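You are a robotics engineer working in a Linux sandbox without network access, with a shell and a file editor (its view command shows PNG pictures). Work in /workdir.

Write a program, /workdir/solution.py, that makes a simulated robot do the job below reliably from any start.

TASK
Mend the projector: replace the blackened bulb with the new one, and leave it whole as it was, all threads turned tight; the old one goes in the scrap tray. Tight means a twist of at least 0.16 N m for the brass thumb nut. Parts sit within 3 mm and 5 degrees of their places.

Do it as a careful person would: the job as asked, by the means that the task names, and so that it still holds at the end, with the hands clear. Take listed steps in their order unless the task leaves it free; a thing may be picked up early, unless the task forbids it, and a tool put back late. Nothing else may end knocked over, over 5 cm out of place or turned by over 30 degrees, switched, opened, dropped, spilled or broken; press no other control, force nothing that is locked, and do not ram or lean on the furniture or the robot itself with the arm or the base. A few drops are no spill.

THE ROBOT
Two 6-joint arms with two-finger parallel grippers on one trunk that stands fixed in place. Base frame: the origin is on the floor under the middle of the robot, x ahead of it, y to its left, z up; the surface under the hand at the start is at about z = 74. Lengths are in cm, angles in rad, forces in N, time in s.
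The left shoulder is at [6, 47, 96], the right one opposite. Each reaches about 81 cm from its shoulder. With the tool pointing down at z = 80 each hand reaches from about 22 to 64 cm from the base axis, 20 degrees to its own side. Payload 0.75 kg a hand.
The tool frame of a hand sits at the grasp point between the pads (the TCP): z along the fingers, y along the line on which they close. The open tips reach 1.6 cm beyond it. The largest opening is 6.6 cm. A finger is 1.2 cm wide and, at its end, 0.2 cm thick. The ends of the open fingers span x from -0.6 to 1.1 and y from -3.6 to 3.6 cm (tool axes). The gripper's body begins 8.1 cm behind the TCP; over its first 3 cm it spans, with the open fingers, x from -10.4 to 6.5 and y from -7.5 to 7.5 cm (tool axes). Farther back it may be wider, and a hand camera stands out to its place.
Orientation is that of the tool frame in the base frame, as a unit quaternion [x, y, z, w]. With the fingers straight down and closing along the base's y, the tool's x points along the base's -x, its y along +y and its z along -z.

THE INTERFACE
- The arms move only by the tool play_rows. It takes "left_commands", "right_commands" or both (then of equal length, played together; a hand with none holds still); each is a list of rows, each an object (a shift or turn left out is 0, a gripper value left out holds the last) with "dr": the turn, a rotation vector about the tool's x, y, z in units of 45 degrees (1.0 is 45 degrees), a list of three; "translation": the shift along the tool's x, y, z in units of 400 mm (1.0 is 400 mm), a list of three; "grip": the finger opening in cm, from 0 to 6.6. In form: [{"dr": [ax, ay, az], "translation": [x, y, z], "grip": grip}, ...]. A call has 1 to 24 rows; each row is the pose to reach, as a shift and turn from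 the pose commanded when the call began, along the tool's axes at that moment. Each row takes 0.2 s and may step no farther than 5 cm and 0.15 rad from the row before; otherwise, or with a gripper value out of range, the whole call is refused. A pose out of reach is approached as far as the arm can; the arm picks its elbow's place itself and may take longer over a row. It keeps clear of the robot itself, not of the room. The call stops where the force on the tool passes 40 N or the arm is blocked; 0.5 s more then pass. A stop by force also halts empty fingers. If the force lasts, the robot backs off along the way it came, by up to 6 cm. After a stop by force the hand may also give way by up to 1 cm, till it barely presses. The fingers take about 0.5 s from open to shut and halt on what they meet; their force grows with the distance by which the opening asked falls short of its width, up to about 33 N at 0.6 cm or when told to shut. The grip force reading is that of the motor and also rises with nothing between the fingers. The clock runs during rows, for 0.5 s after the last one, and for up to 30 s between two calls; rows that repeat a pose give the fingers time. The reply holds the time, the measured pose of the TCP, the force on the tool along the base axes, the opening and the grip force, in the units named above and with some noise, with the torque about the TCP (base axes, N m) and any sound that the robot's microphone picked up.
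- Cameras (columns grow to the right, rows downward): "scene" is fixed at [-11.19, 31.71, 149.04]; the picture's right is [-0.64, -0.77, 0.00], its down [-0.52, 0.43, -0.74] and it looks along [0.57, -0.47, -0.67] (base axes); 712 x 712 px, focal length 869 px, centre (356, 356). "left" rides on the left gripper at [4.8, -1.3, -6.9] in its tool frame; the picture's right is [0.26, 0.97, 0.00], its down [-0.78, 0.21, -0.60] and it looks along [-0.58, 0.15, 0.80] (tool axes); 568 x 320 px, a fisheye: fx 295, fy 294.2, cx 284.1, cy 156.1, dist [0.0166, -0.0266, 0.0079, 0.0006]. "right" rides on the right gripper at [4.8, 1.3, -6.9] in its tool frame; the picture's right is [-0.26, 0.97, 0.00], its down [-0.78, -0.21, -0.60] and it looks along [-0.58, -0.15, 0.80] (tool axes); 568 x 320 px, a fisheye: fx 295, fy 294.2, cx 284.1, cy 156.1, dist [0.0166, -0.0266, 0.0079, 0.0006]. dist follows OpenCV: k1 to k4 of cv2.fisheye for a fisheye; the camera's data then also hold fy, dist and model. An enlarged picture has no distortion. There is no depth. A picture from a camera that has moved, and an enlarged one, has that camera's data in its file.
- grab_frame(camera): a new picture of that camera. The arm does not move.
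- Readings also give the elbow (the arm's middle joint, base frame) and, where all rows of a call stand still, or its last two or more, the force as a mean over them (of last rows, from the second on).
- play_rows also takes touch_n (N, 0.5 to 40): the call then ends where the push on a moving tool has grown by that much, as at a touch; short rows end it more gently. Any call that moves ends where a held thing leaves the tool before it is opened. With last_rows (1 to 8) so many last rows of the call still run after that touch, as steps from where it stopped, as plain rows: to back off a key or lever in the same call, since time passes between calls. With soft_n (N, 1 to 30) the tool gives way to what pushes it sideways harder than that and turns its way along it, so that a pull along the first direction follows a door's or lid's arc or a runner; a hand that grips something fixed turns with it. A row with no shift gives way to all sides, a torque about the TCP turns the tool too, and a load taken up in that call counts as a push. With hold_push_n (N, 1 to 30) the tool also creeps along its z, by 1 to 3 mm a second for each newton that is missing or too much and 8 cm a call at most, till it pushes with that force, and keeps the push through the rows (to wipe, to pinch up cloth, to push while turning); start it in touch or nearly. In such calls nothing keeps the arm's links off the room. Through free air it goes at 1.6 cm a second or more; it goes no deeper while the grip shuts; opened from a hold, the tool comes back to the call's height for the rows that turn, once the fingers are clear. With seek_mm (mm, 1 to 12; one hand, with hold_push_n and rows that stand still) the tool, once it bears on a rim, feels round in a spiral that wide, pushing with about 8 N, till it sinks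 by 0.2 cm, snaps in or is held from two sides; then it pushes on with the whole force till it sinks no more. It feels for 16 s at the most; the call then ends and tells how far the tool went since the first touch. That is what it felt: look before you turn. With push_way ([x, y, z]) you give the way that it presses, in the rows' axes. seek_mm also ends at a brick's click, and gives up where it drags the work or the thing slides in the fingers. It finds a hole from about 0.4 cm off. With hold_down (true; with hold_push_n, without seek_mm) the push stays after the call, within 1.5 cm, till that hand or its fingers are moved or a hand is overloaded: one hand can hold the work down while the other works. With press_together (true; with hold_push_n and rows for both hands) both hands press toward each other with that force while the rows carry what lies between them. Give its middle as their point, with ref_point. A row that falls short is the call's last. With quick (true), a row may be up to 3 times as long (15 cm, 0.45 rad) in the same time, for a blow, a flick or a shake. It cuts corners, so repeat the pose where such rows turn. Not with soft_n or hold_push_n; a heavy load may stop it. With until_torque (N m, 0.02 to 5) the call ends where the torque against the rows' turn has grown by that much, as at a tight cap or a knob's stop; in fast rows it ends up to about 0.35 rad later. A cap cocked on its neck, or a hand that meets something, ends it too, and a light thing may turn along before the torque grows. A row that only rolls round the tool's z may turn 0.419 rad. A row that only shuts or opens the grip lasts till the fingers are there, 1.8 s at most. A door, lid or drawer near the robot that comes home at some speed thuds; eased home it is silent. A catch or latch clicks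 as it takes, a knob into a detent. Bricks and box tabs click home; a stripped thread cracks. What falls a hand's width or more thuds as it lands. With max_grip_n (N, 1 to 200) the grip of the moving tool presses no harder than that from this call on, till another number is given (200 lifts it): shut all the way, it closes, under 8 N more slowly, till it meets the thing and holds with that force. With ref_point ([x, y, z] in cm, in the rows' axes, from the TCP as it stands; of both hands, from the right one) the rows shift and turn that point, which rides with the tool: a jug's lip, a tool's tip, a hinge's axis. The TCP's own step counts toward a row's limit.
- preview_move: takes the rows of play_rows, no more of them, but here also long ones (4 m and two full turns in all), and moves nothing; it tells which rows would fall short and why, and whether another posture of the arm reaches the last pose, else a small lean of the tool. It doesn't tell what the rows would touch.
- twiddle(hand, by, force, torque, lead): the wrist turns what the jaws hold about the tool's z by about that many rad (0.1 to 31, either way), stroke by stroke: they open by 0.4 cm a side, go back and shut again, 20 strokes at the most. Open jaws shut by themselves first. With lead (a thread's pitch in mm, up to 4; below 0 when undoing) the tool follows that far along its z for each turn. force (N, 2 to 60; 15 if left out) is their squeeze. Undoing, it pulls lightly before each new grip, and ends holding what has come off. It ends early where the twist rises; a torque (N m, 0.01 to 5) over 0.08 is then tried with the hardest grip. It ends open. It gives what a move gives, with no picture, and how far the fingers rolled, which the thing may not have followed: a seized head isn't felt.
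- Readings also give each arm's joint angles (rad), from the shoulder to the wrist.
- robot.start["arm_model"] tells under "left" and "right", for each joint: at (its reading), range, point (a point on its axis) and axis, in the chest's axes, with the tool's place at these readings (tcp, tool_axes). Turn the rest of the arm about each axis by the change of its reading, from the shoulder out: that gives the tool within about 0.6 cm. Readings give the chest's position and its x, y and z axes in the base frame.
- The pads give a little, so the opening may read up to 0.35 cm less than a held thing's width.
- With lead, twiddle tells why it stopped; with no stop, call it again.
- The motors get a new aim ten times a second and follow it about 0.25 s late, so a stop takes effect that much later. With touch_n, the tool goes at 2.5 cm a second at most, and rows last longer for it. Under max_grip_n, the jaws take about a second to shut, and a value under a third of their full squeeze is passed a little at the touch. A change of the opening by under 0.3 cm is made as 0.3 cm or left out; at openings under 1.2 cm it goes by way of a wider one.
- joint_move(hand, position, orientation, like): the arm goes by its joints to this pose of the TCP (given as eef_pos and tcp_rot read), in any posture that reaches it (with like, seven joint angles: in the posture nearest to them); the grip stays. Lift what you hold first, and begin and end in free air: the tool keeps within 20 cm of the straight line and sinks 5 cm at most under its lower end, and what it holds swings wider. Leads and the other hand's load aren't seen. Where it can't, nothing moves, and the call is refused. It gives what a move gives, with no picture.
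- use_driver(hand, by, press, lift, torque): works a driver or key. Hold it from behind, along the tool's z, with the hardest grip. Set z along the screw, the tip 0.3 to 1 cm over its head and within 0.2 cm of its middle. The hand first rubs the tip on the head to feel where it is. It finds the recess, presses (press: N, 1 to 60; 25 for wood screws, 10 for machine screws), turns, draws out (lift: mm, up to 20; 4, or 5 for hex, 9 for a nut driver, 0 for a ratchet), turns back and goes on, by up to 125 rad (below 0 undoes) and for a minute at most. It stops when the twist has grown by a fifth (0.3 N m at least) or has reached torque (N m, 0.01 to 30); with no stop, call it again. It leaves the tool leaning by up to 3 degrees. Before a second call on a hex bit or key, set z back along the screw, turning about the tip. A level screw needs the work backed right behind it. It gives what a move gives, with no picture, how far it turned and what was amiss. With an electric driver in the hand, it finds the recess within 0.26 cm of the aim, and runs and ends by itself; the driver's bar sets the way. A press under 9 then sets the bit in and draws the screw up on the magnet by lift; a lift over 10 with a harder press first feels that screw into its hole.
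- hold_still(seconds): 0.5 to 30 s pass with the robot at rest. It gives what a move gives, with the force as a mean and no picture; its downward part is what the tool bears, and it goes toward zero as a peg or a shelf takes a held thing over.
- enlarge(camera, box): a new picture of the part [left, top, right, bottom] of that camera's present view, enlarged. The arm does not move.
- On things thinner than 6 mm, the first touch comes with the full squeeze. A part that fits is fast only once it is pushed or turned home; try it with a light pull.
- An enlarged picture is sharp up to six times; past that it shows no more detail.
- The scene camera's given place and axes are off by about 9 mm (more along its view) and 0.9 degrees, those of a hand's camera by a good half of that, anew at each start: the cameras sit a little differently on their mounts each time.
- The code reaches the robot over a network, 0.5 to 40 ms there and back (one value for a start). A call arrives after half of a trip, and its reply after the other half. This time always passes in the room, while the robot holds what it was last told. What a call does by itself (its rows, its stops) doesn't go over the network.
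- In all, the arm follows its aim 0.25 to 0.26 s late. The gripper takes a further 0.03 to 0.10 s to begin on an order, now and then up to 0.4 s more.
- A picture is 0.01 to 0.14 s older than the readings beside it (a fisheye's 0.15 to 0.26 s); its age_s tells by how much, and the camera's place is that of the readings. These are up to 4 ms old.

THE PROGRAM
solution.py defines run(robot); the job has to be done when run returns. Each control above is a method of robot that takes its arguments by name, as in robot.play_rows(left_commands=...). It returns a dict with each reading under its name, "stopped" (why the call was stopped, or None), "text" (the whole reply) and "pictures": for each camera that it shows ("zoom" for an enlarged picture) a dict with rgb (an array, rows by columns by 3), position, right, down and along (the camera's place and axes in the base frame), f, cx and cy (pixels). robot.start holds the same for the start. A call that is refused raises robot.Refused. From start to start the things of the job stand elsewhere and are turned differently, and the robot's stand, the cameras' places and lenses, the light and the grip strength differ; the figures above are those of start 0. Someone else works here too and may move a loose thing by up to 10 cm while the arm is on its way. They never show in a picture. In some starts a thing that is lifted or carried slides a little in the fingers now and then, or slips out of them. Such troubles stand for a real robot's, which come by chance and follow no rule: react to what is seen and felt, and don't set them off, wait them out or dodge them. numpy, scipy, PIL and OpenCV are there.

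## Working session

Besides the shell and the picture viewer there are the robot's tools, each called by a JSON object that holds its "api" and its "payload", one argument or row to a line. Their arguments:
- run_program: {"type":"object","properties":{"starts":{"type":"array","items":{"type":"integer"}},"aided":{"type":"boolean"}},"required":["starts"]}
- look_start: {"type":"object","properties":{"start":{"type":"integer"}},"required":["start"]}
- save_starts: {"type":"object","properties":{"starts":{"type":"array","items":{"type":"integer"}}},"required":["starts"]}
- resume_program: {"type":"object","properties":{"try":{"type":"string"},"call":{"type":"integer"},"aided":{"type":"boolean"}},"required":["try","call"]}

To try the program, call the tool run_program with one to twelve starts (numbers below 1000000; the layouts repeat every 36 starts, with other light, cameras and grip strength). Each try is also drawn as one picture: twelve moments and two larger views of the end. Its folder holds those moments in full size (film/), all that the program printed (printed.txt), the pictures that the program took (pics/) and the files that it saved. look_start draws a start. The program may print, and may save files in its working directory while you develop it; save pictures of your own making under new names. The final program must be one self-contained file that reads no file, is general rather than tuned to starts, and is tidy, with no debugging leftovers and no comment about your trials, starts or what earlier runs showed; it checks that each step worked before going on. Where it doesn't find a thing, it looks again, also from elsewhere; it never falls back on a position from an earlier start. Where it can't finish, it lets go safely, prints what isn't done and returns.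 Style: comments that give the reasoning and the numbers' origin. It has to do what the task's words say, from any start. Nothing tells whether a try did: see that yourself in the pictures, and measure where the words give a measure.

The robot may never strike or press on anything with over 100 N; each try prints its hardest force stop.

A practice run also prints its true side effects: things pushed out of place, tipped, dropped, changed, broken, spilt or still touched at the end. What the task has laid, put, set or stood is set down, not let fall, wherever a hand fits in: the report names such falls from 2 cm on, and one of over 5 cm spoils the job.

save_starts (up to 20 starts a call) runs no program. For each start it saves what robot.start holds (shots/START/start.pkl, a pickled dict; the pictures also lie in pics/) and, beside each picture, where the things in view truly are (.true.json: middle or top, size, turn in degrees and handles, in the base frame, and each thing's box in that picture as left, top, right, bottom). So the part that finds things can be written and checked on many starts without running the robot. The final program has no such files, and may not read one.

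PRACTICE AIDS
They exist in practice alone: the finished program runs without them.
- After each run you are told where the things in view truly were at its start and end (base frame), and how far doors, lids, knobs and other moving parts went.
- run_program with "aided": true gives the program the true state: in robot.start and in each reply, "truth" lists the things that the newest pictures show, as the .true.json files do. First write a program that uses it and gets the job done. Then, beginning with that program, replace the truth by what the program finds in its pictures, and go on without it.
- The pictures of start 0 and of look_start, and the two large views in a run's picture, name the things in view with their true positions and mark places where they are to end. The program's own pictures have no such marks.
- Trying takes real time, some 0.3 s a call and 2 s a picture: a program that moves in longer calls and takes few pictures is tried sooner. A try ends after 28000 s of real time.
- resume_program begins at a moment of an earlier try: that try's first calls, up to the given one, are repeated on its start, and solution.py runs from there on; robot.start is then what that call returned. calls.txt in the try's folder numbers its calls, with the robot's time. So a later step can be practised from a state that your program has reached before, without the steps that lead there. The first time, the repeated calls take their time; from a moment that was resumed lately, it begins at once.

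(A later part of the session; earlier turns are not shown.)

```bash
cd /workdir; cat src/d_room.py
```

```text
# ------------------------------------------------------------------ the room

def grid(half, step):
    """Level shifts of up to half cm either way."""
    axis = np.arange(-round(half / step), round(half / step) + 1) * step
    return np.array(list(itertools.product(axis, axis, [0.0])))


def tinted(edges):
    return edges[edges[:, 9:].any(1)]


def thinned(edges, most):
    return edges[np.linspace(0, len(edges) - 1, min(most, len(edges))).astype(int)]


def wrong_way_round(view, T):
    """Whether a picture shows that the nut at T has head and foot swapped. Only the hole in its foot tells
    them apart; a sheen on its head reaches a contrast of up to 0.7."""
    sight = unit(apply(inv(T), view.T[:3, 3]))[2]
    hole = moved(T, circle(0.33, 1.5 * (sight > 0), LIGHT))
    if abs(sight) < 0.4 or not view.shows(view.project(hole[:, :3])).all():
        return False
    score = contrast(view, hole, view.T, grid(0.2, 0.1), 0.2).max()
    return score > 0.85 if sight > 0 else score < 0.7


class Room:
    """What is known of the things and the arms: finds things in pictures and moves the arms among them."""

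    def __init__(self, robot):
        self.link = Link(robot)
        self.arms = self.link.arms = [Arm(self.link, side) for side in ("left", "right")]
        self.things = make_things()
        self.projector, self.tray, self.cover, self.nut, self.glass, self.old, self.new = self.things
        self.projector.set(self.projector.resting(0, 0, 0))
        for thing in (self.cover, self.nut, self.glass, self.old):
            thing.set(self.projector.T @ thing.seat, self.projector)
        self.leaflet_x = 11.5  # its foot leaves the board 2 cm of room
        self.pressing = None  # the arm that holds the projector down

    def other(self, arm):
        return self.arms[arm is self.arms[0]]

    def load(self, arm):
        return next((thing for thing in self.things if thing.parent is arm), None)

    def parts(self, skip=()):
        return FURNITURE + [part for thing in self.things if thing.local is not None and thing not in skip
                            for part in placed(thing.T, thing.parts)]

    def obstacles(self, *skip):
        return Solids(self.parts(skip) + placed(shift(self.leaflet_x), LEAFLET) + placed(self.arms[0].base, [STAND]))

    # Seeing.

    def look(self, arm, opening=None):
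        """A picture from a hand, with the other arm masked. An empty hand first goes to the opening."""
        if opening and self.load(arm) is None and abs(arm.width - opening) > 0.3:
            arm.grip(opening)
        view, other = arm.look(), self.other(arm)
        centres, radii, _ = other.balls(other.q, other.width)
        mask, ahead = view.mask.astype(np.uint8), apply(inv(view.T), centres)
        sizes = (radii + 0.7) * view.f[0] / np.linalg.norm(ahead, axis=1)
        for uv, size in zip(view.project(centres)[ahead[:, 2] > 0], sizes[ahead[:, 2] > 0]):
            cv2.circle(mask, (int(uv[0]), int(uv[1])), int(size), 1, -1)
        view.mask = mask > 0
        return view

    def visible(self, thing, T, eye):
        """The edge samples of a thing at T, and of all that sits on it, that nothing hides from the eye."""
        group = {thing: np.eye(4), **{t: t.local for t in self.things if t.parent is thing}}
        parts = self.parts(group) + [part for t, at in group.items() for part in placed(T @ at, t.parts)]
        # In the socket, neither bulb stands out well against the lamp plate.
        edges = np.vstack([moved(at, t.edges(apply(inv(T @ at), eye))) for t, at in group.items()
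                           if t is thing or not isinstance(t, Bulb)])
        return edges[~Solids(parts).hide(apply(T, edges[:, :3]), eye)]

    def fit(self, thing, view, start, sigma, reach, frame=np.eye(4)):
        """Fits a thing whose edges are within reach cm of where start puts them; start and sigma are
        in the given frame. The fit is sure if most of what should show does, with the right tints."""
        eye = view.T[:3, 3]
        pixels = view.f[0] / np.linalg.norm(eye - (frame @ start)[:3, 3])  # to the cm
        reach = max(3.0, reach * pixels)
        # The models hold to about half a millimetre.
        fit = fit_pose(lambda X: [(view, self.visible(thing, frame @ X, eye), lambda Y: inv(frame @ Y) @ view.T)],
                       start, sigma, (reach, 0.5 * reach + 1, 2), np.clip(0.07 * pixels, 1.1, 2.0))
        fit.T = frame @ fit.T
        edges = tinted(moved(fit.T, self.visible(thing, fit.T, eye)))
        edges = edges[view.shows(view.project(edges[:, :3]))]
        fit.score = contrast(view, edges, view.T, np.zeros((1, 3)), min(thing.gap, 3 / pixels))[0]
        fit.sure = fit.good >= 20 and fit.share > 0.48 and fit.share * fit.score > 0.26
        return fit

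    def match(self, thing, view, start, half, sigma):
        """Fits a thing that is within half cm of start, from the three likeliest places, each at its likeliest turn."""
        moves, eye, fits = grid(half, 0.1), view.T[:3, 3], []
        fine = max(0.13, 1.8 * np.linalg.norm(eye - start[:3, 3]) / view.f[0])
        edges = thinned(moved(start, self.visible(thing, start, eye)), 150)
        middle = edges[:, :3].mean(0) if len(edges) else start[:3, 3]
        turns = [yawed(yaw * sigma[2], middle) @ shift(*-middle) for yaw in (np.arange(-0.9, 1, 0.3) if thing.symmetry else [0])]
        scores = np.array([sum(contrast(view, moved(T, edges), view.T, moves, gap) for gap in (fine, thing.gap)) for T in turns])
        score = scores.max(0) - 0.05 * np.linalg.norm(moves, axis=1)
        for _ in range(3):
            best = score.argmax()
            fits.append(self.fit(thing, view, shift(*moves[best]) @ turns[scores[:, best].argmax()] @ start, sigma, 0.15))
            score[np.linalg.norm(moves - moves[best], axis=1) < 0.25] -= 2
        fit = max(fits, key=lambda fit: fit.good * fit.score)
        if thing is self.nut and thing.upset and wrong_way_round(view, fit.T):
            fit.T = fit.T @ pose(turn(EY * np.pi), EZ * 1.5)
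        return fit

    def levelled(self, thing, T):
        """The pose in which a thing that is about at T would rest. A bulb may lie in the tray. The nut
        may lie on anything; on its foot, on its head or, if it is tilted by over 60 degrees, on its rim."""
        if thing is not self.nut:
            rest = thing.resting(T[0, 3], T[1, 3], thing.yaw(T))
            return shift(0, 0, 0.4) @ rest if isinstance(thing, Bulb) and self.in_tray(rest) else rest
        axis, (x, y, z) = T[:3, 2], apply(T, 0.75 * EZ)
        aim, height = (axis * [1, 1, 0], 1.3) if abs(axis[2]) < 0.5 else (axis * EZ, 0.75)
        plumb = np.array([x, y, 0]) + np.arange(TABLE - 2, z, 0.05)[:, None] * EZ
        ground = max(plumb[Solids(self.parts([thing])).distance(plumb) < 0.02, 2], default=TABLE)
        R = turn(unit(np.cross(axis, aim)) * angle_between(axis, aim)) @ T[:3, :3]
        return pose(R, (x, y, ground + height)) @ shift(0, 0, -0.75)

    def in_tray(self, T):
        return self.tray.local is not None and (np.abs(apply(inv(self.tray.T), T[:3, 3])[:2]) < (2.4, 4.4)).all()

    def sight(self, view, thing, half):
        """Places a thing anew from a picture, if it is within half cm of where it was. Tells whether it is."""
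        if thing.parent is None:
            fit = self.match(thing, view, self.levelled(thing, thing.T), half, thing.spread)
            if fit.sure:
                thing.set(fit.T)
            return fit.sure
        if not self.sight(view, self.projector, half):
            return False
        # What sits on the projector has a millimetre or so of play there.
        if not isinstance(thing, Bulb):
            fit = self.fit(thing, view, thing.T, np.array([0.3 * DEG, 0.3 * DEG, 1.5 * DEG, 0.08, 0.08, 0.1]), 0.15)
            if fit.sure:
                thing.set(fit.T, self.projector)
        return True

    def sight_load(self, view, arm):
        """Places what a hand holds anew from a picture. Tells whether it was seen there."""
        thing, tool = self.load(arm), arm.T
        # The pads leave it free to swing about their line, and to slide, mostly downward.
        sigma = np.array([0.7 * DEG, 4 * DEG, 1.2 * DEG, 0.3, 0.06, 0.3])
        fit = self.fit(thing, view, thing.local, sigma, 0.2, tool)
        if fit.share < 0.65:
            slips = [shift(*tool[2, :3] * [-drop, 0, -drop]) @ pose(turn(EY * swing * DEG), PAD) @ shift(*-PAD)
                     for drop in np.arange(-0.75, 2.1, 0.25) for swing in (0, -7, 7, -15, 15, -30, 30)]
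            fits = [self.fit(thing, view, slip @ thing.local, sigma, 0.2, tool) for slip in slips]
            # Out of so many a wrong one may fit by chance, but not in its tints. A clear bulb has hardly any.
            fits = [f for f in fits if f.good > 1.2 * fit.good and (f.share > 0.85 if thing is self.new else f.score > 0.45)]
            fit = max(fits, key=lambda f: f.good, default=fit)
        # The fingers prove that it is there, so its tints need not.
        seen = fit.good >= 20 and fit.share > 0.55
        if seen:
            thing.set(fit.T, arm)
        return seen

    def sweep(self, thing, view, starts, half):
        """For each start, the best of the places within half cm, with its score; the best first."""
        gap, eye = min(t.gap for t in self.things if thing in (t, t.parent)), view.T[:3, 3]
        moves, ranked = grid(half, 1.2 * gap), []
        for T in starts:
            # The projector hides much of itself, and is best known by what sits on it.
            edges = self.visible(thing, T, eye) if thing is self.projector else thing.edges(apply(inv(T), eye))
            edges = thinned(tinted(moved(T, edges)), 37)
            if view.shows(view.project(edges[:, :3])).sum() > 7:
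                score = contrast(view, edges, view.T, moves, gap) * len(edges) / 37
                ranked.append((score.max(), shift(*moves[score.argmax()]) @ T))
        return sorted(ranked, key=lambda entry: -entry[0])

    def search(self, view, thing, centre):
        """Looks for a thing at rest, turned any way, within 14 cm of a point. Tells whether it was found."""
        # The projector takes long to try, but it cannot have turned far.
        if thing is self.projector:
            yaws = thing.yaw(thing.T) + np.arange(-30, 31, 6) * DEG
        else:
            yaws = np.arange(0, thing.symmetry, thing.gap * 45 * DEG) if thing.symmetry else [0]
        half = 2.0 if thing.symmetry else 1.0
        starts = [thing.resting(*(centre + tile)[:2], yaw) for tile in grid(14 - half, 2 * half) for yaw in yaws]
        if thing is self.nut and thing.upset:
            starts += [T @ pose(tipped(toward * DEG, np.pi / 2)) for T in starts for toward in range(0, 180, 20)]
        starts = [self.levelled(thing, shift(0, 0, 20) @ T) for T in starts]
        guesses = [T for _, T in self.sweep(thing, view, starts, half)[:6]] + [thing.T] * (thing.local is not None)
        fits = [self.match(thing, view, self.levelled(thing, T), 1.0, thing.spread * [1, 1, 2, 1, 1, 1]) for T in guesses]
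        # Out of so many places a wrong one may fit by chance, so more is asked here.
        whole = len(thing.edges(np.array([20.0, 0, 20])))
        others = Solids(self.parts([t for t in self.things if t.lost or thing in (t, t.parent)]))
        fits = [fit for fit in fits if fit.sure and fit.score > 0.65 and fit.good > 0.4 * whole
                and others.distance(np.vstack([apply(fit.T, thing.points), fit.T[:3, 3]])).min() > -0.6]
        if fits:
            thing.set(max(fits, key=lambda fit: fit.score * fit.good).T)
            self.leaflet_x = max(self.leaflet_x, thing.T[0, 3] + 3.5)
        return bool(fits)

    def in_seat(self, view, thing):
        """Looks whether a thing that was lost near its seat sits there. Tells whether it does."""
        if thing.local is None or self.above_seat(thing) is None or not self.sight(view, self.projector, 1.5):
            return False
        seat, sigma = self.projector.T @ thing.seat, np.array([0.3 * DEG, 0.3 * DEG, 1.5 * DEG, 0.1, 0.1, 0.3])
        fit = max((self.fit(thing, view, shift(0, 0, z) @ seat, sigma, 0.3) for z in (0, 0.4, 0.8)), key=lambda fit: fit.good * fit.score)
        if fit.sure and fit.score > 0.65:
            thing.set(fit.T, self.projector)
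        return not thing.lost

    def above_seat(self, thing):
        """How high a thing is above its seat, or None if it is somewhere else."""
        offset = None if thing.seat is None else between(self.projector.T @ thing.seat, thing.T)[3:]
        return offset[2] if offset is not None and np.hypot(*offset[:2]) < 1 else None

    def find(self, thing):
        """Looks for a loose thing round its last place, then all over the board, from several sides."""
        last = np.array([0, -10, BOARD]) if thing.local is None else self.levelled(thing, thing.T)[:3, 3]
        places = [np.array([x, y, BOARD + thing.foot]) for x in (-9, 9) for y in (-18, -6, 8, 21, 33)]
        for point in [last] + sorted(places, key=lambda p: np.linalg.norm(p - last)) + [last]:
            arms = sorted(self.arms, key=lambda arm: np.linalg.norm(arm.shoulder - point) + 10 * (self.load(arm) is not None))
            for swing in (0, 80 * DEG, -80 * DEG)[:3 if point is last else 1]:
                arm = next((arm for arm in arms if self.look_at(arm, point, 17, swing)), None)
                view = arm and self.look(arm, OPEN)
                if view and (self.in_seat(view, thing) or self.search(view, thing, point)):
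                    return
        raise Trouble(f"the {thing.name} is nowhere to be seen")

    def vantage(self, arm, point, distance, yaw, sideways=0.0, room=2.5):
        """A pose that has the point distance cm ahead of the tool, in the part of the picture that the
        fingers leave free. The tool leans toward its shoulder as far as it must to get there."""
        home, load, mark = heading(arm.shoulder - point), self.load(arm), (point + 2.5 * EZ)[None]
        solids, sights = self.obstacles(load), Solids(self.parts([load]))
        for lean in np.arange(0, 61, 6) * DEG:
            T = pose(tipped(home, lean) @ tipped(home + np.pi / 2, sideways) @ tool_down(yaw), point)
            T = T @ shift(0.43 * distance - 2, 0, -distance)
            q = arm.posture(T)
            if q is not None and arm.slack(q) > 0.1 and self.clearance(arm, q, arm.width, solids, load) > room:
                return None if sights.distance(mark)[0] > 0 and sights.hide(mark, (T @ arm.mount)[:3, 3])[0] else T
        return None

    def look_at(self, arm, point, distance, swing=0.0):
        """Brings the camera to see a point, looking about away from the shoulder plus swing. Tells whether it can."""
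        for more in np.array([0, 40, -40, 80, -80, 130, -130]) * DEG:
            T = self.vantage(arm, point, distance, heading(point - arm.shoulder) + swing + more)
            if T is not None:
                self.rest(self.other(arm))
                self.travel(arm, T)
                return True
        return False

    # Calibration.

    def place_camera(self, view, half):
        """The camera's true pose from the cover's louvres, which are within half cm of where they should be."""
        cover = self.cover
        starts = [shift(*(tile + EZ * z)) @ cover.T @ shift(0, 4.4) @ yawed(a * DEG) @ shift(0, -4.4)
                  for tile in grid(half - 3, 6) for z in (-1.6, 0, 1.6) for a in (-7, 0, 7)]
        board = box_outline(*BOARD_SPAN, BOARD, BOARD, EZ * 100, ANY, 1.0)
        sights = Solids(self.parts())

        def fit(edges, T, tilt, reaches):
            return fit_pose(lambda X: [(view, edges[~sights.hide(edges[:, :3], X[:3, 3])], lambda Y: Y)],
                            T, [tilt] * 3 + [3] * 3, reaches)

        # The slots repeat, so the places one slot on either side are tried as well.
        slots, top = moved(cover.T, louvre_edges()), moved(cover.T, COVER_TOP)
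        guesses = [shift(0, dy) @ cover.T @ inv(T) @ view.T for _, T in self.sweep(cover, view, starts, 3)[:2] for dy in (0, -0.8, 0.8)]
        fits = [fit(top, fit(slots, T, 0.02, (2.5, 2)).T, 0.1, (3, 2, 1.5)) for T in guesses]
        best = max(fits, key=lambda f: f.good, default=Fit(view.T))
        return fit(np.vstack([top, board]), best.T, 0.1, (4, 3, 2, 1.5)) if best.good > 90 and best.share > 0.75 else None

    def calibrate(self, arm, half):
        """Learns an arm's faults from pictures of the cover in different postures. Tells whether it worked."""
        point = apply(self.cover.T, (0, 3, 0))
        ways = [(0, 0, 13), (65, 0, 10), (125, 25, 10), (-65, -25, 10), (-125, 0, 8), (0, 30, 8),
                (30, -30, 13), (-30, 10, 15), (95, -10, 13), (-95, 15, 13)]
        for swing, sideways, distance in ways:
            T = self.vantage(arm, point, distance, heading(point - arm.shoulder) + swing * DEG, sideways * DEG, 4.0)
            if T is None:
                continue
            self.travel(arm, T)
            if arm.mount_measured or arm.measure_mount():
                camera = self.place_camera(arm.look(), 3 if arm.sightings else half)
                if camera:
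                    arm.learn(camera)
            if len(arm.sightings) >= 6:
                break
        return len(arm.sightings) >= 4

    def survey(self):
        """Finds the projector with the left hand's camera and calibrates both arms on it."""
        left, right = self.arms
        for arm in self.arms:
            if arm.sightings:
                self.rest(arm)
            arm.sightings = []
        # Nothing on the table is over 100.5 cm high, so these first moves need no map.
        right.move(self.rest_pose(right), 12)
        for x, y in ((43, 6), (43, 18), (43, -6), (35, 6), (51, 6)):
            # The world is first taken to lie where the hand is about to look.
            left.base = shift(-x, 3 - y)
            T = left.base @ pose(tipped(110 * DEG, 20 * DEG) @ tool_down(-45 * DEG), (x, y, 89.2)) @ shift(5, 0, -16)
            left.move(T, 12)
            camera = (left.mount_measured or left.measure_mount()) and self.place_camera(left.look(), 15)
            if camera:
                left.learn(camera)
                break
        else:
            raise Trouble("the projector is nowhere to be seen")
        if not self.calibrate(left, 3):
            raise Trouble("the left arm could not be calibrated")
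        self.rest(left)
        right.base = shift(*left.base[:2, 3])
        if not self.calibrate(right, 9):
            raise Trouble("the right arm could not be calibrated")
        self.surveyed = True

    # Moving.

    def clearance(self, arm, q, width, solids, load=None, other=None):
        """The least distance of an arm, with its load, from the solids, the other arm's balls and itself."""
        centres, radii, T = arm.balls(q, width)
        # The bracket can fold back onto the forearm.
        gaps = [(solids.distance(centres) - radii).min(), cdist(centres[radii == BODY_BALL], centres[-9:-3]).min() - 3.5]
        if load:
            gaps.append(solids.distance(apply(T @ load.local, load.points)).min())
        if other:
            gaps.append((cdist(centres, other[0]) - radii[:, None] - other[1]).min())
        return min(gaps)

    def scene(self, arm):
        """The arguments of clearance for an arm as things stand."""
        other, load = self.other(arm), self.load(arm)
        return arm.width, self.obstacles(load), load, other.balls(other.q, other.width)

    def ways_out(self, arm, start, scene):
        """Straight ways from a posture, upward or back along the tool, that bring the arm no nearer
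        to anything: lists of postures 1 cm apart. The first is to stay."""
        T, least = arm.true(start), min(self.clearance(arm, start, *scene), 1.0) - 0.2
        ways = [[start]]
        for direction in (EZ, -T[:3, 2]):
            way = [start]
            for step in range(1, 13):
                q = arm.solve(shift(*direction * step) @ T, way[-1])
                if q is None or arm.slack(q) < -0.08 or self.clearance(arm, q, *scene) < least:
                    break
                way = way + [q]
                ways += [way] * (step in (3, 7, 12))
        return ways

    def route(self, arm, goal):
        """A free way to a posture: slowly straight out, by the joints with the shoulder raised as far
        as needed, and slowly straight in. Gives the postures of these three legs, or None."""
        scene, raises = self.scene(arm), (0, 0.1, 0.22, 0.4, 0.65)
        options = itertools.product(self.ways_out(arm, arm.q, scene), self.ways_out(arm, goal, scene), raises, raises)
        for out, into, a, b in sorted(options, key=lambda o: (len(o[0]) + len(o[1])) / 25 + o[2] + o[3])[:500]:
            postures, gone = arm.rows([out[-1], out[-1] + a * RAISE, into[-1] + b * RAISE, into[-1]])
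            first, last = self.clearance(arm, out[-1], *scene), self.clearance(arm, into[-1], *scene)
            # At speed the arm cuts corners by a centimetre or so; near the ends it is slow.
            needed = np.minimum(2.0, np.minimum(first + 0.2 * gone, last + 0.2 * (gone[-1] - gone)) - 0.25)
            if all(self.clearance(arm, q, *scene) >= need for q, need in zip(postures, needed)):
                return out[1:], postures, into[-2::-1]
        return None

    def travel(self, arm, T):
        goal = arm.posture(T)
        goal = None if goal is None else arm.solve(T, goal)
        legs = None if goal is None else self.route(arm, goal)
        if legs is None:
            raise Trouble(f"the {arm.side} arm has no free way to {np.round(T[:3, 3], 1)}")
        for postures in legs:
            if len(postures):
                arm.follow(postures)
        miss = between(T, arm.T)
        if np.linalg.norm(miss[:3]) > 6 * DEG or np.linalg.norm(miss[3:]) > 3:
            arm.aim = arm.q.copy()
            raise Trouble(f"the {arm.side} arm fell short of {np.round(T[:3, 3], 1)}")

    def rest_pose(self, arm):
        """In front of its own shoulder and above everything."""
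        return arm.base @ pose(tool_down(), (27, 1.03 * arm.points[1, 1], 106))

    def rest(self, arm):
        if arm is not self.pressing and np.linalg.norm(arm.T[:3, 3] - self.rest_pose(arm)[:3, 3]) > 5:
            self.travel(arm, self.rest_pose(arm))
```

```bash
cd /workdir; cat src/e_job.py
```

```text
# ------------------------------------------------------------------ handling

# A way to hold a thing: the tool's pose in its frame, its width between the pads, the opening
# to go round it with, and how far it reaches past the fingertips toward the hand.
Grasp = namedtuple("Grasp", "cost T width opening depth")
Plan = namedtuple("Plan", "cost arm grasp")
FIRM = 25  # N: the most that a push fit takes
STEEP = 37  # degrees: let go at less of a slope, a bulb sinks by 1.6 cm at most
HOVER = 2.5  # cm of air under the fingers or their load before they go down
CENTRED = -np.arctan2(PAD[0], PAD[2] - WRIST[2])  # the lean that puts the wrist right over the pads' middle


def pads_at(point, yaw=0.0, lean=0.0):
    """The tool's pose with the pads' middle at a point."""
    return pose(tool_down(yaw, lean), point) @ shift(*-PAD)


def from_above(point, width, opening, depth, leans, yaws=(0,)):
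    """Grasps of an upright thing whose top is at the point. A lean helps only with reach, so it costs."""
    return [Grasp(2 * i / len(leans), pads_at(point - EZ * depth, yaw * DEG, CENTRED + lean * DEG), width, opening, depth)
            for i, lean in enumerate(leans) for yaw in yaws]


def across_bulb(leans, places):
    """Grasps across a bulb, 3 mm behind the fingertips, at places (z, width) along it. In a tight spot
    the fingers may go down a little to one side, or askew; the bulb then just rolls or turns to them."""
    return sorted((Grasp(abs(abs(lean) - 72) / 40 + abs(z - 0.3) / 2 + 3 * abs(side) + abs(skew) / 12,
                         pads_at((0, side, z), 0, lean * DEG) @ yawed(skew * DEG, PAD + 0.2 * EZ) @ shift(*-PAD),
                         width, width + 1.0 - abs(side) + abs(skew) / 40, 1.6)
                   for lean in leans for z, width in places for side, skew in ((0, 0), (-0.25, 0), (0.25, 0), (0, -16), (0, 16))),
                  key=lambda grasp: grasp.cost)


ON_GLASS = [(0.3, 2.5), (1.5, 2.5), (-0.9, 2.5)]
GRASPS = {"nut": from_above(EZ * 1.5, 2.6, 4.2, 1.0, (0, -3, -6, 3, 6, -12)),
          "fallen nut": [Grasp(0.0, pads_at(EZ * 0.75, 0, lean * DEG) @ shift(0, 0, 0.15), 2.6, 3.7, 1.6) for lean in range(0, 360, 15)],
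          "cover": from_above(EY * 2.8, 5.8, OPEN, 3.0, (0, -12, 12, -22, -32), (-90, 90)),
          "heat glass": from_above(EZ * 0, 4.3, 6.2, 3.0, (0, -10, 10, -20, 20, -30)),
          "standing bulb": from_above(EZ * 3.8, 2.5, 4.0, 2.4, (0, -5, -10, 5, 10, -18)),
          # With the camera on the side of the tip, it is on top and sees the socket when the bulb is stood up.
          "bulb to stand": across_bulb((50, 65, 78), ON_GLASS),
          "lying bulb": across_bulb([s * a for a in (58, 67, 75, 90, 105, 113, 122) for s in (1, -1)],
                                    ON_GLASS + [(2.3, 2.5), (-3.1, 1.5)])}


def spins(options, step=10):
    """For (cost, pose) options of a round thing, all the poses in which it fills the same places."""
    turns = [yawed(angle * DEG) for angle in range(0, 360, step)]
    return [(cost, T @ spin) for cost, T in options for spin in turns]


def pinched(local):
    """Where a thing in the tool frame comes to lie when the fingers shut on it: midway, along the pads."""
    axis = local[:3, 2]
    T = shift(*PAD) @ pose(turn(np.cross(axis, unit(axis * [1, 0, 1])))) @ shift(*-PAD) @ local
    return shift(0, -T[1, 3]) @ T


def slopes(thing, T, least):
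    """Whether this is a bulb that neither stands nor lies: its tip is raised by more than least degrees."""
    return isinstance(thing, Bulb) and np.sin(least * DEG) < T[2, 2] < 0.96


def swung_down(T, tool):
    """The poses of a sloping bulb and of the tool at its tip, once the bulb has swung down about its base."""
    axis = T[:3, 2]
    base, level, held = T[:3, 3] - 3.8 * axis, unit(axis * [1, 1, 0]), EZ * apply(inv(T) @ tool, PAD)
    flat = Bulb.lying(*(base + 3.8 * level)[:2], base[2] - 0.75 * level @ axis, heading(axis))
    return flat, shift(*apply(flat, held) - apply(T, held)) @ tool


class Handler(Room):
    """Plans and makes the moves that take a thing and put it somewhere else."""

    daring = 0.0  # cm by which the balls round an arm may dip into things

    def spots(self, thing, wish):
        """Free places on the board, on the table before it and, as a last resort, beyond its end; each with a cost."""
        standing = Solids(self.parts([thing])[2:] + placed(self.arms[0].base, [STAND]))
        options = []
        for x, y in itertools.product((-14, -12.5, -7.3, -6, -4.7, -3, 0, 3, 4.7, 6, 7.3), [*range(-18, 37, 3), 44]):
            for yaw in np.arange(0, thing.symmetry, 45 * DEG) if thing.symmetry else [0]:
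                T = thing.resting(x, y, yaw)
                T = shift(*(T[:3, 3] - apply(T, thing.points.mean(0)))[:2]) @ T
                points = apply(T, thing.points)
                # A bulb that comes down on the board's edge gets a kick and rolls far.
                corners = itertools.product(*zip(points.min(0)[:2] - 0.9, points.max(0)[:2] + 0.9))
                gap = standing.distance(points).min()
                if gap > 1.3 and all(floor_under(*corner) == floor_under(x, y) for corner in corners):
                    options.append((0.08 * np.hypot(x - wish[0], y - wish[1]) + 2 / min(gap, 4) + 3 * (y > BOARD_SPAN[3]), T))
        return sorted(options, key=lambda option: option[0])

    def strain(self, arm, T, width, solids, force=0):
        """A cost for a pose that grows as it nears an obstacle or a joint's limit, and with
        how far the soft joints give sideways under an upright force."""
        q = arm.posture(T) if T[2, 2] < 0 and solids.distance(apply(T, finger_pair(width))).min() > 0.1 else None
        other = self.pressing and self.pressing.balls(self.pressing.q, 0)
        gap = 0 if q is None else self.clearance(arm, q, width, solids, None, other) + self.daring
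        if gap <= 0.1:
            return np.inf
        J = arm.jacobian(q, PAD)[3:] if force else np.zeros((3, 6))
        return 0.5 / min(gap, 2.5) + 0.04 / (arm.slack(q) + 0.02) + np.linalg.norm(J[:2] @ (J[2] * force / STIFFNESS))

    def cheapest(self, arm, thing, options, grasp, lift, limit=np.inf):
        """Of a thing's poses, the one at which an arm best comes to it, holds it and lifts it; with the cost."""
        solids, best = self.obstacles(thing), (limit, None)
        for cost, T in sorted(options, key=lambda option: option[0]):
            if cost >= best[0]:
                break
            tool = T @ grasp.T
            # A finger below a sloping bulb would flip it.
            if slopes(thing, T, 15) and abs(tool[2, 1]) > 0.2:
                continue
            force = FIRM if isinstance(thing, Bulb) and T[2, 2] > 0.96 and tool[2, 2] < -0.9 else 0
            last = swung_down(T, tool)[1] if slopes(thing, T, STEEP) else tool @ shift(0, 0, -grasp.depth - HOVER)
            for X, width, load in ((tool, grasp.opening, force), (shift(0, 0, lift) @ tool, grasp.width, 0), (last, grasp.opening, 0)):
                if cost < best[0]:
                    cost += self.strain(arm, X, width, solids, load)
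            if cost < best[0]:
                best = (cost, T)
        return best

    def plan(self, thing, grasps, goals=None, lift=HOVER):
        """The arm and the grasp that serve best both to take a thing and to put it at one of the goals,
        coming down by lift."""
        starts = [(0.0, thing.T)] if thing is self.cover else spins([(0.0, thing.T)])
        rise = thing.lift if thing.parent is self.projector else HOVER
        best = Plan(np.inf, None, None)
        for grasp, arm in itertools.product(grasps, [arm for arm in self.arms if arm is not self.pressing]):
            cost, start = self.cheapest(arm, thing, starts, grasp, rise, best.cost - grasp.cost)
            if start is not None and goals is not None:
                held = grasp._replace(T=inv(pinched(inv(grasp.T))))
                put, goal = self.cheapest(arm, thing, goals, held, lift, best.cost - grasp.cost - cost)
                cost += np.inf if goal is None else put
            if start is not None and grasp.cost + cost < best.cost:
                best = Plan(grasp.cost + cost, arm, grasp._replace(T=inv(thing.T) @ start @ grasp.T))
        return best

    def plan_boldly(self, *task):
        """Cuts the margins step by step till there is a plan. The balls round a hand's body are about
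        1 cm too big, and the leaflet mostly stands well behind its bound."""
        plan = self.plan(*task)
        while plan.arm is None and self.daring < 1.4:
            self.daring += 0.5
            self.leaflet_x += 1
            plan = self.plan(*task)
        self.daring = 0.0
        return plan

    def way_stations(self, thing, places, grasps, goals, lift):
        """Those of the places where a thing may lie from which it can be brought on to one of the goals."""
        ways = [(arm, grasp) for grasp in grasps for arm in self.arms if self.cheapest(arm, thing, goals, grasp, lift)[1] is not None]
        stations = []
        for cost, T in places:
            best = np.inf
            for arm, grasp in ways:
                # The hand comes from above, or from a little to either side.
                options = [(cost + grasp.cost, T @ yawed(angle * DEG)) for angle in (180, 160, 200)]
                best = self.cheapest(arm, thing, options, grasp, HOVER, best)[0]
            stations.append((best, T))
        return [station for station in stations if station[0] < np.inf]

    def tray_places(self):
        """Places for a bulb along the tray's floor, which is 6.6 x 10.6 cm."""
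        x, y, z = self.tray.T[:3, 3]
        return [(abs(off) / 15, Bulb.lying(x, y, z + 0.4, self.tray.yaw(self.tray.T) + (side + off) * DEG))
                for side in (90, -90) for off in (0, -20, 20)]

    @staticmethod
    def sloping(places, rises=(45, 58, 71), extra=0.0):
        """For a bulb that is held by its tip: the lying poses with that end raised about the base."""
        return [(cost + extra + 2 * rise, Bulb.lying(*apply(T, EZ * 3.8 * (np.cos(rise) - 1)) - 1.25 * EZ, heading(T[:3, 2]), rise))
                for cost, T in places for rise in np.array(rises) * DEG]

    def approach(self, plan, thing):
        """Brings the open fingers round a thing, looking twice on the way."""
        _, arm, grasp = plan
        if arm is None:
            thing.lost = thing.parent is None
            raise Trouble(f"neither hand can get at the {thing.name}")
        self.rest(self.other(arm))
        self.travel(arm, thing.T @ grasp.T @ shift(0, 0, -grasp.depth - HOVER))
        planned = thing.T

        def near():
            change = between(planned, thing.T)
            if np.linalg.norm(change[3:5]) > 1.3 or np.linalg.norm(change[:3]) > 20 * DEG:
                raise Trouble(f"the {thing.name} does not lie quite as it did")
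            return thing.T @ grasp.T @ shift(0, 0, -grasp.depth - 0.6)

        if not self.sight(self.look(arm, OPEN), thing, 2.0):
            (thing.parent or thing).lost = True
            raise Trouble(f"the {thing.name} is not where it was")
        arm.move(near())
        self.sight(self.look(arm, grasp.opening), thing, 0.4)
        arm.settle(near(), across=0.07)
        short = arm.advance(thing.T @ grasp.T, 0.5)
        if short > 0.45:
            raise Trouble(f"the fingers met something {short:.1f} cm short of the {thing.name}")

    def pinch(self, arm, thing, grasp, squeeze):
        # The pads give by up to 0.35 cm; a bulb's collar may get between them instead of its base.
        width = arm.grip(0, squeeze)
        if not grasp.width - 0.45 < width < max(grasp.width + 0.15, 2.6):
            if thing.parent is None or width < grasp.width / 3:
                thing.mislay()
            raise Trouble(f"the fingers shut to {width:.1f} cm on the {thing.name}")
        thing.grasp = grasp

    def take(self, plan, thing):
        """Grips a thing and lifts it clear."""
        self.approach(plan, thing)
        self.pinch(plan.arm, thing, plan.grasp, thing.squeeze)
        self.lift(plan.arm, thing)

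    def lift(self, arm, thing):
        """Raises a gripped thing clear of its place, going higher if it slides in the fingers."""
        top = thing.T[2, 3] + (thing.lift if thing.parent is self.projector else HOVER)
        thing.parent, thing.local = arm, pinched(inv(arm.T) @ thing.T)
        for _ in range(2):
            if top - thing.T[2, 3] > 0.4:
                arm.move(shift(0, 0, top - thing.T[2, 3]) @ arm.T, 4.0, False)
                self.check_load(arm)

    def holds(self, arm):
        return arm.width > self.load(arm).grasp.width - 0.7

    def lose(self, thing):
        """Notes that a thing has fallen: back into its seat if it was right above it, else anywhere.
        The nut may bounce off the stud."""
        height = self.above_seat(thing)
        if thing is not self.nut and height is not None and height < thing.lift + 2.5:
            thing.set(self.projector.T @ thing.seat, self.projector)
        else:
            thing.set(self.levelled(thing, thing.T))
            thing.mislay()

    def check_load(self, arm):
        """Makes sure that the hand holds its load, and looks how. Gives the picture if that showed it."""
        thing = self.load(arm)
        if not self.holds(arm):
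            raise Trouble(f"the {thing.name} slipped out of the fingers")
        # The blackened bulb does not stand out against the black fingers.
        view = None if thing is self.old else self.look(arm)
        return view if view and self.sight_load(view, arm) else None

    def best_goal(self, arm, goals, lift):
        """The best of the goals for the load as it is held, or None."""
        thing = self.load(arm)
        return self.cheapest(arm, thing, goals, thing.grasp._replace(T=inv(thing.local)), lift)[1]

    def carry(self, arm, goals, lift):
        """Carries the load to lift cm above the best of the goals, and gives that goal."""
        thing, goal = self.load(arm), self.best_goal(arm, goals, lift)
        if goal is None:
            raise Trouble(f"the {arm.side} arm cannot bring the {thing.name} to its place")
        self.rest(self.other(arm))
        self.travel(arm, shift(0, 0, lift) @ goal @ inv(thing.local))
        self.check_load(arm)
        return goal

    def let_go(self, arm, grasp, way=None):
        """Opens the hand and takes it away, back along its fingers if no other way is given."""
        arm.grip(grasp.opening)
        way = -arm.T[:3, 2] if way is None else way
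        arm.move(shift(*way * (grasp.depth + HOVER)) @ arm.T, 4.0, False)

    def set_down(self, arm, goal):
        """Lowers the load onto the floor at the goal, which it is above, and lets go."""
        thing = self.load(arm)
        tool, steep = goal @ inv(thing.local), slopes(thing, goal, STEEP)
        if steep:
            # So light a grip lets the bulb pivot between the pads.
            arm.grip(0, 8)
            arm.move(tool, 2.5, False)
            goal, tool = swung_down(goal, tool)
            thing.local = inv(tool) @ goal
        arm.move(shift(0, 0, 1.5) @ tool, 3.0, not steep)
        # The load may sit higher in the fingers than it seems to, so it is the touch that counts.
        if arm.advance(shift(0, 0, -2.5) @ tool) > 2.5 + 1.3:
            raise Trouble(f"something is under the {thing.name}")
        thing.set(self.levelled(thing, thing.T))
        self.let_go(arm, thing.grasp, EZ)
        thing.lost = not self.sight(self.look(arm, OPEN), thing, 2.0)

    def insert(self, arm, goal, leeway, proof=None):
        """Lowers the load into its seat, a pose on the projector, trying a little to each side where it
        catches. It is in once it is within leeway cm of the seat's height, and any further proof succeeds."""
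        thing = self.load(arm)
        axis = thing.local[:3, 2]

        def aim(height):
            return shift(*offset + EZ * height) @ self.projector.T @ yawed(twist * DEG) @ goal @ inv(thing.local)

        def height():
            return thing.T[2, 3] - (self.projector.T @ goal)[2, 3]

        def check():
            view = self.check_load(arm)
            if not view or angle_between(axis, thing.local[:3, 2]) > 10 * DEG:
                raise Trouble(f"the {thing.name} has swung in the fingers")
            return view

        # A picture tells least along the line of sight. Each fit takes up a miss of about 1.5 mm,
        # which at the cover's far end is a twist about the stud of not much over a degree.
        along = unit(((arm.T @ arm.mount)[:3, 3] - thing.T[:3, 3]) * [1, 1, 0])
        twists = [(0, 0, 1.5), (0, 0, -1.5)] if thing is self.cover else []
        for a, b, twist in [(0, 0, 0)] * 2 + twists + [(1, 0, 0), (-1, 0, 0), (0, 1, 0), (0, -1, 0), (2, 0, 0), (-2, 0, 0)]:
            offset = 0.18 * (a * along + b * np.cross(EZ, along))
            # All the close fits begin within 1.5 cm of the seat.
            if height() > 2.5:
                arm.settle(aim(height()), thing.local[:3, 3])
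                arm.advance(aim(1.9), 0.6)
            if height() < 2.5:
                # Nut and bulb leave their seats in view, so one picture shows how far they are off.
                if thing in (self.nut, self.new):
                    self.sight(check(), self.projector, 0.3)
                arm.settle(aim(1.9), thing.local[:3, 3])
                arm.advance(aim(-0.5), 0.25)
            check()
            if height() < leeway and (proof is None or proof(arm)):
                return
            arm.move(aim(max(1.9, height() + 0.9)), 2.0, False)
        thing.upset = True
        raise Trouble(f"the {thing.name} does not go into its seat")
```

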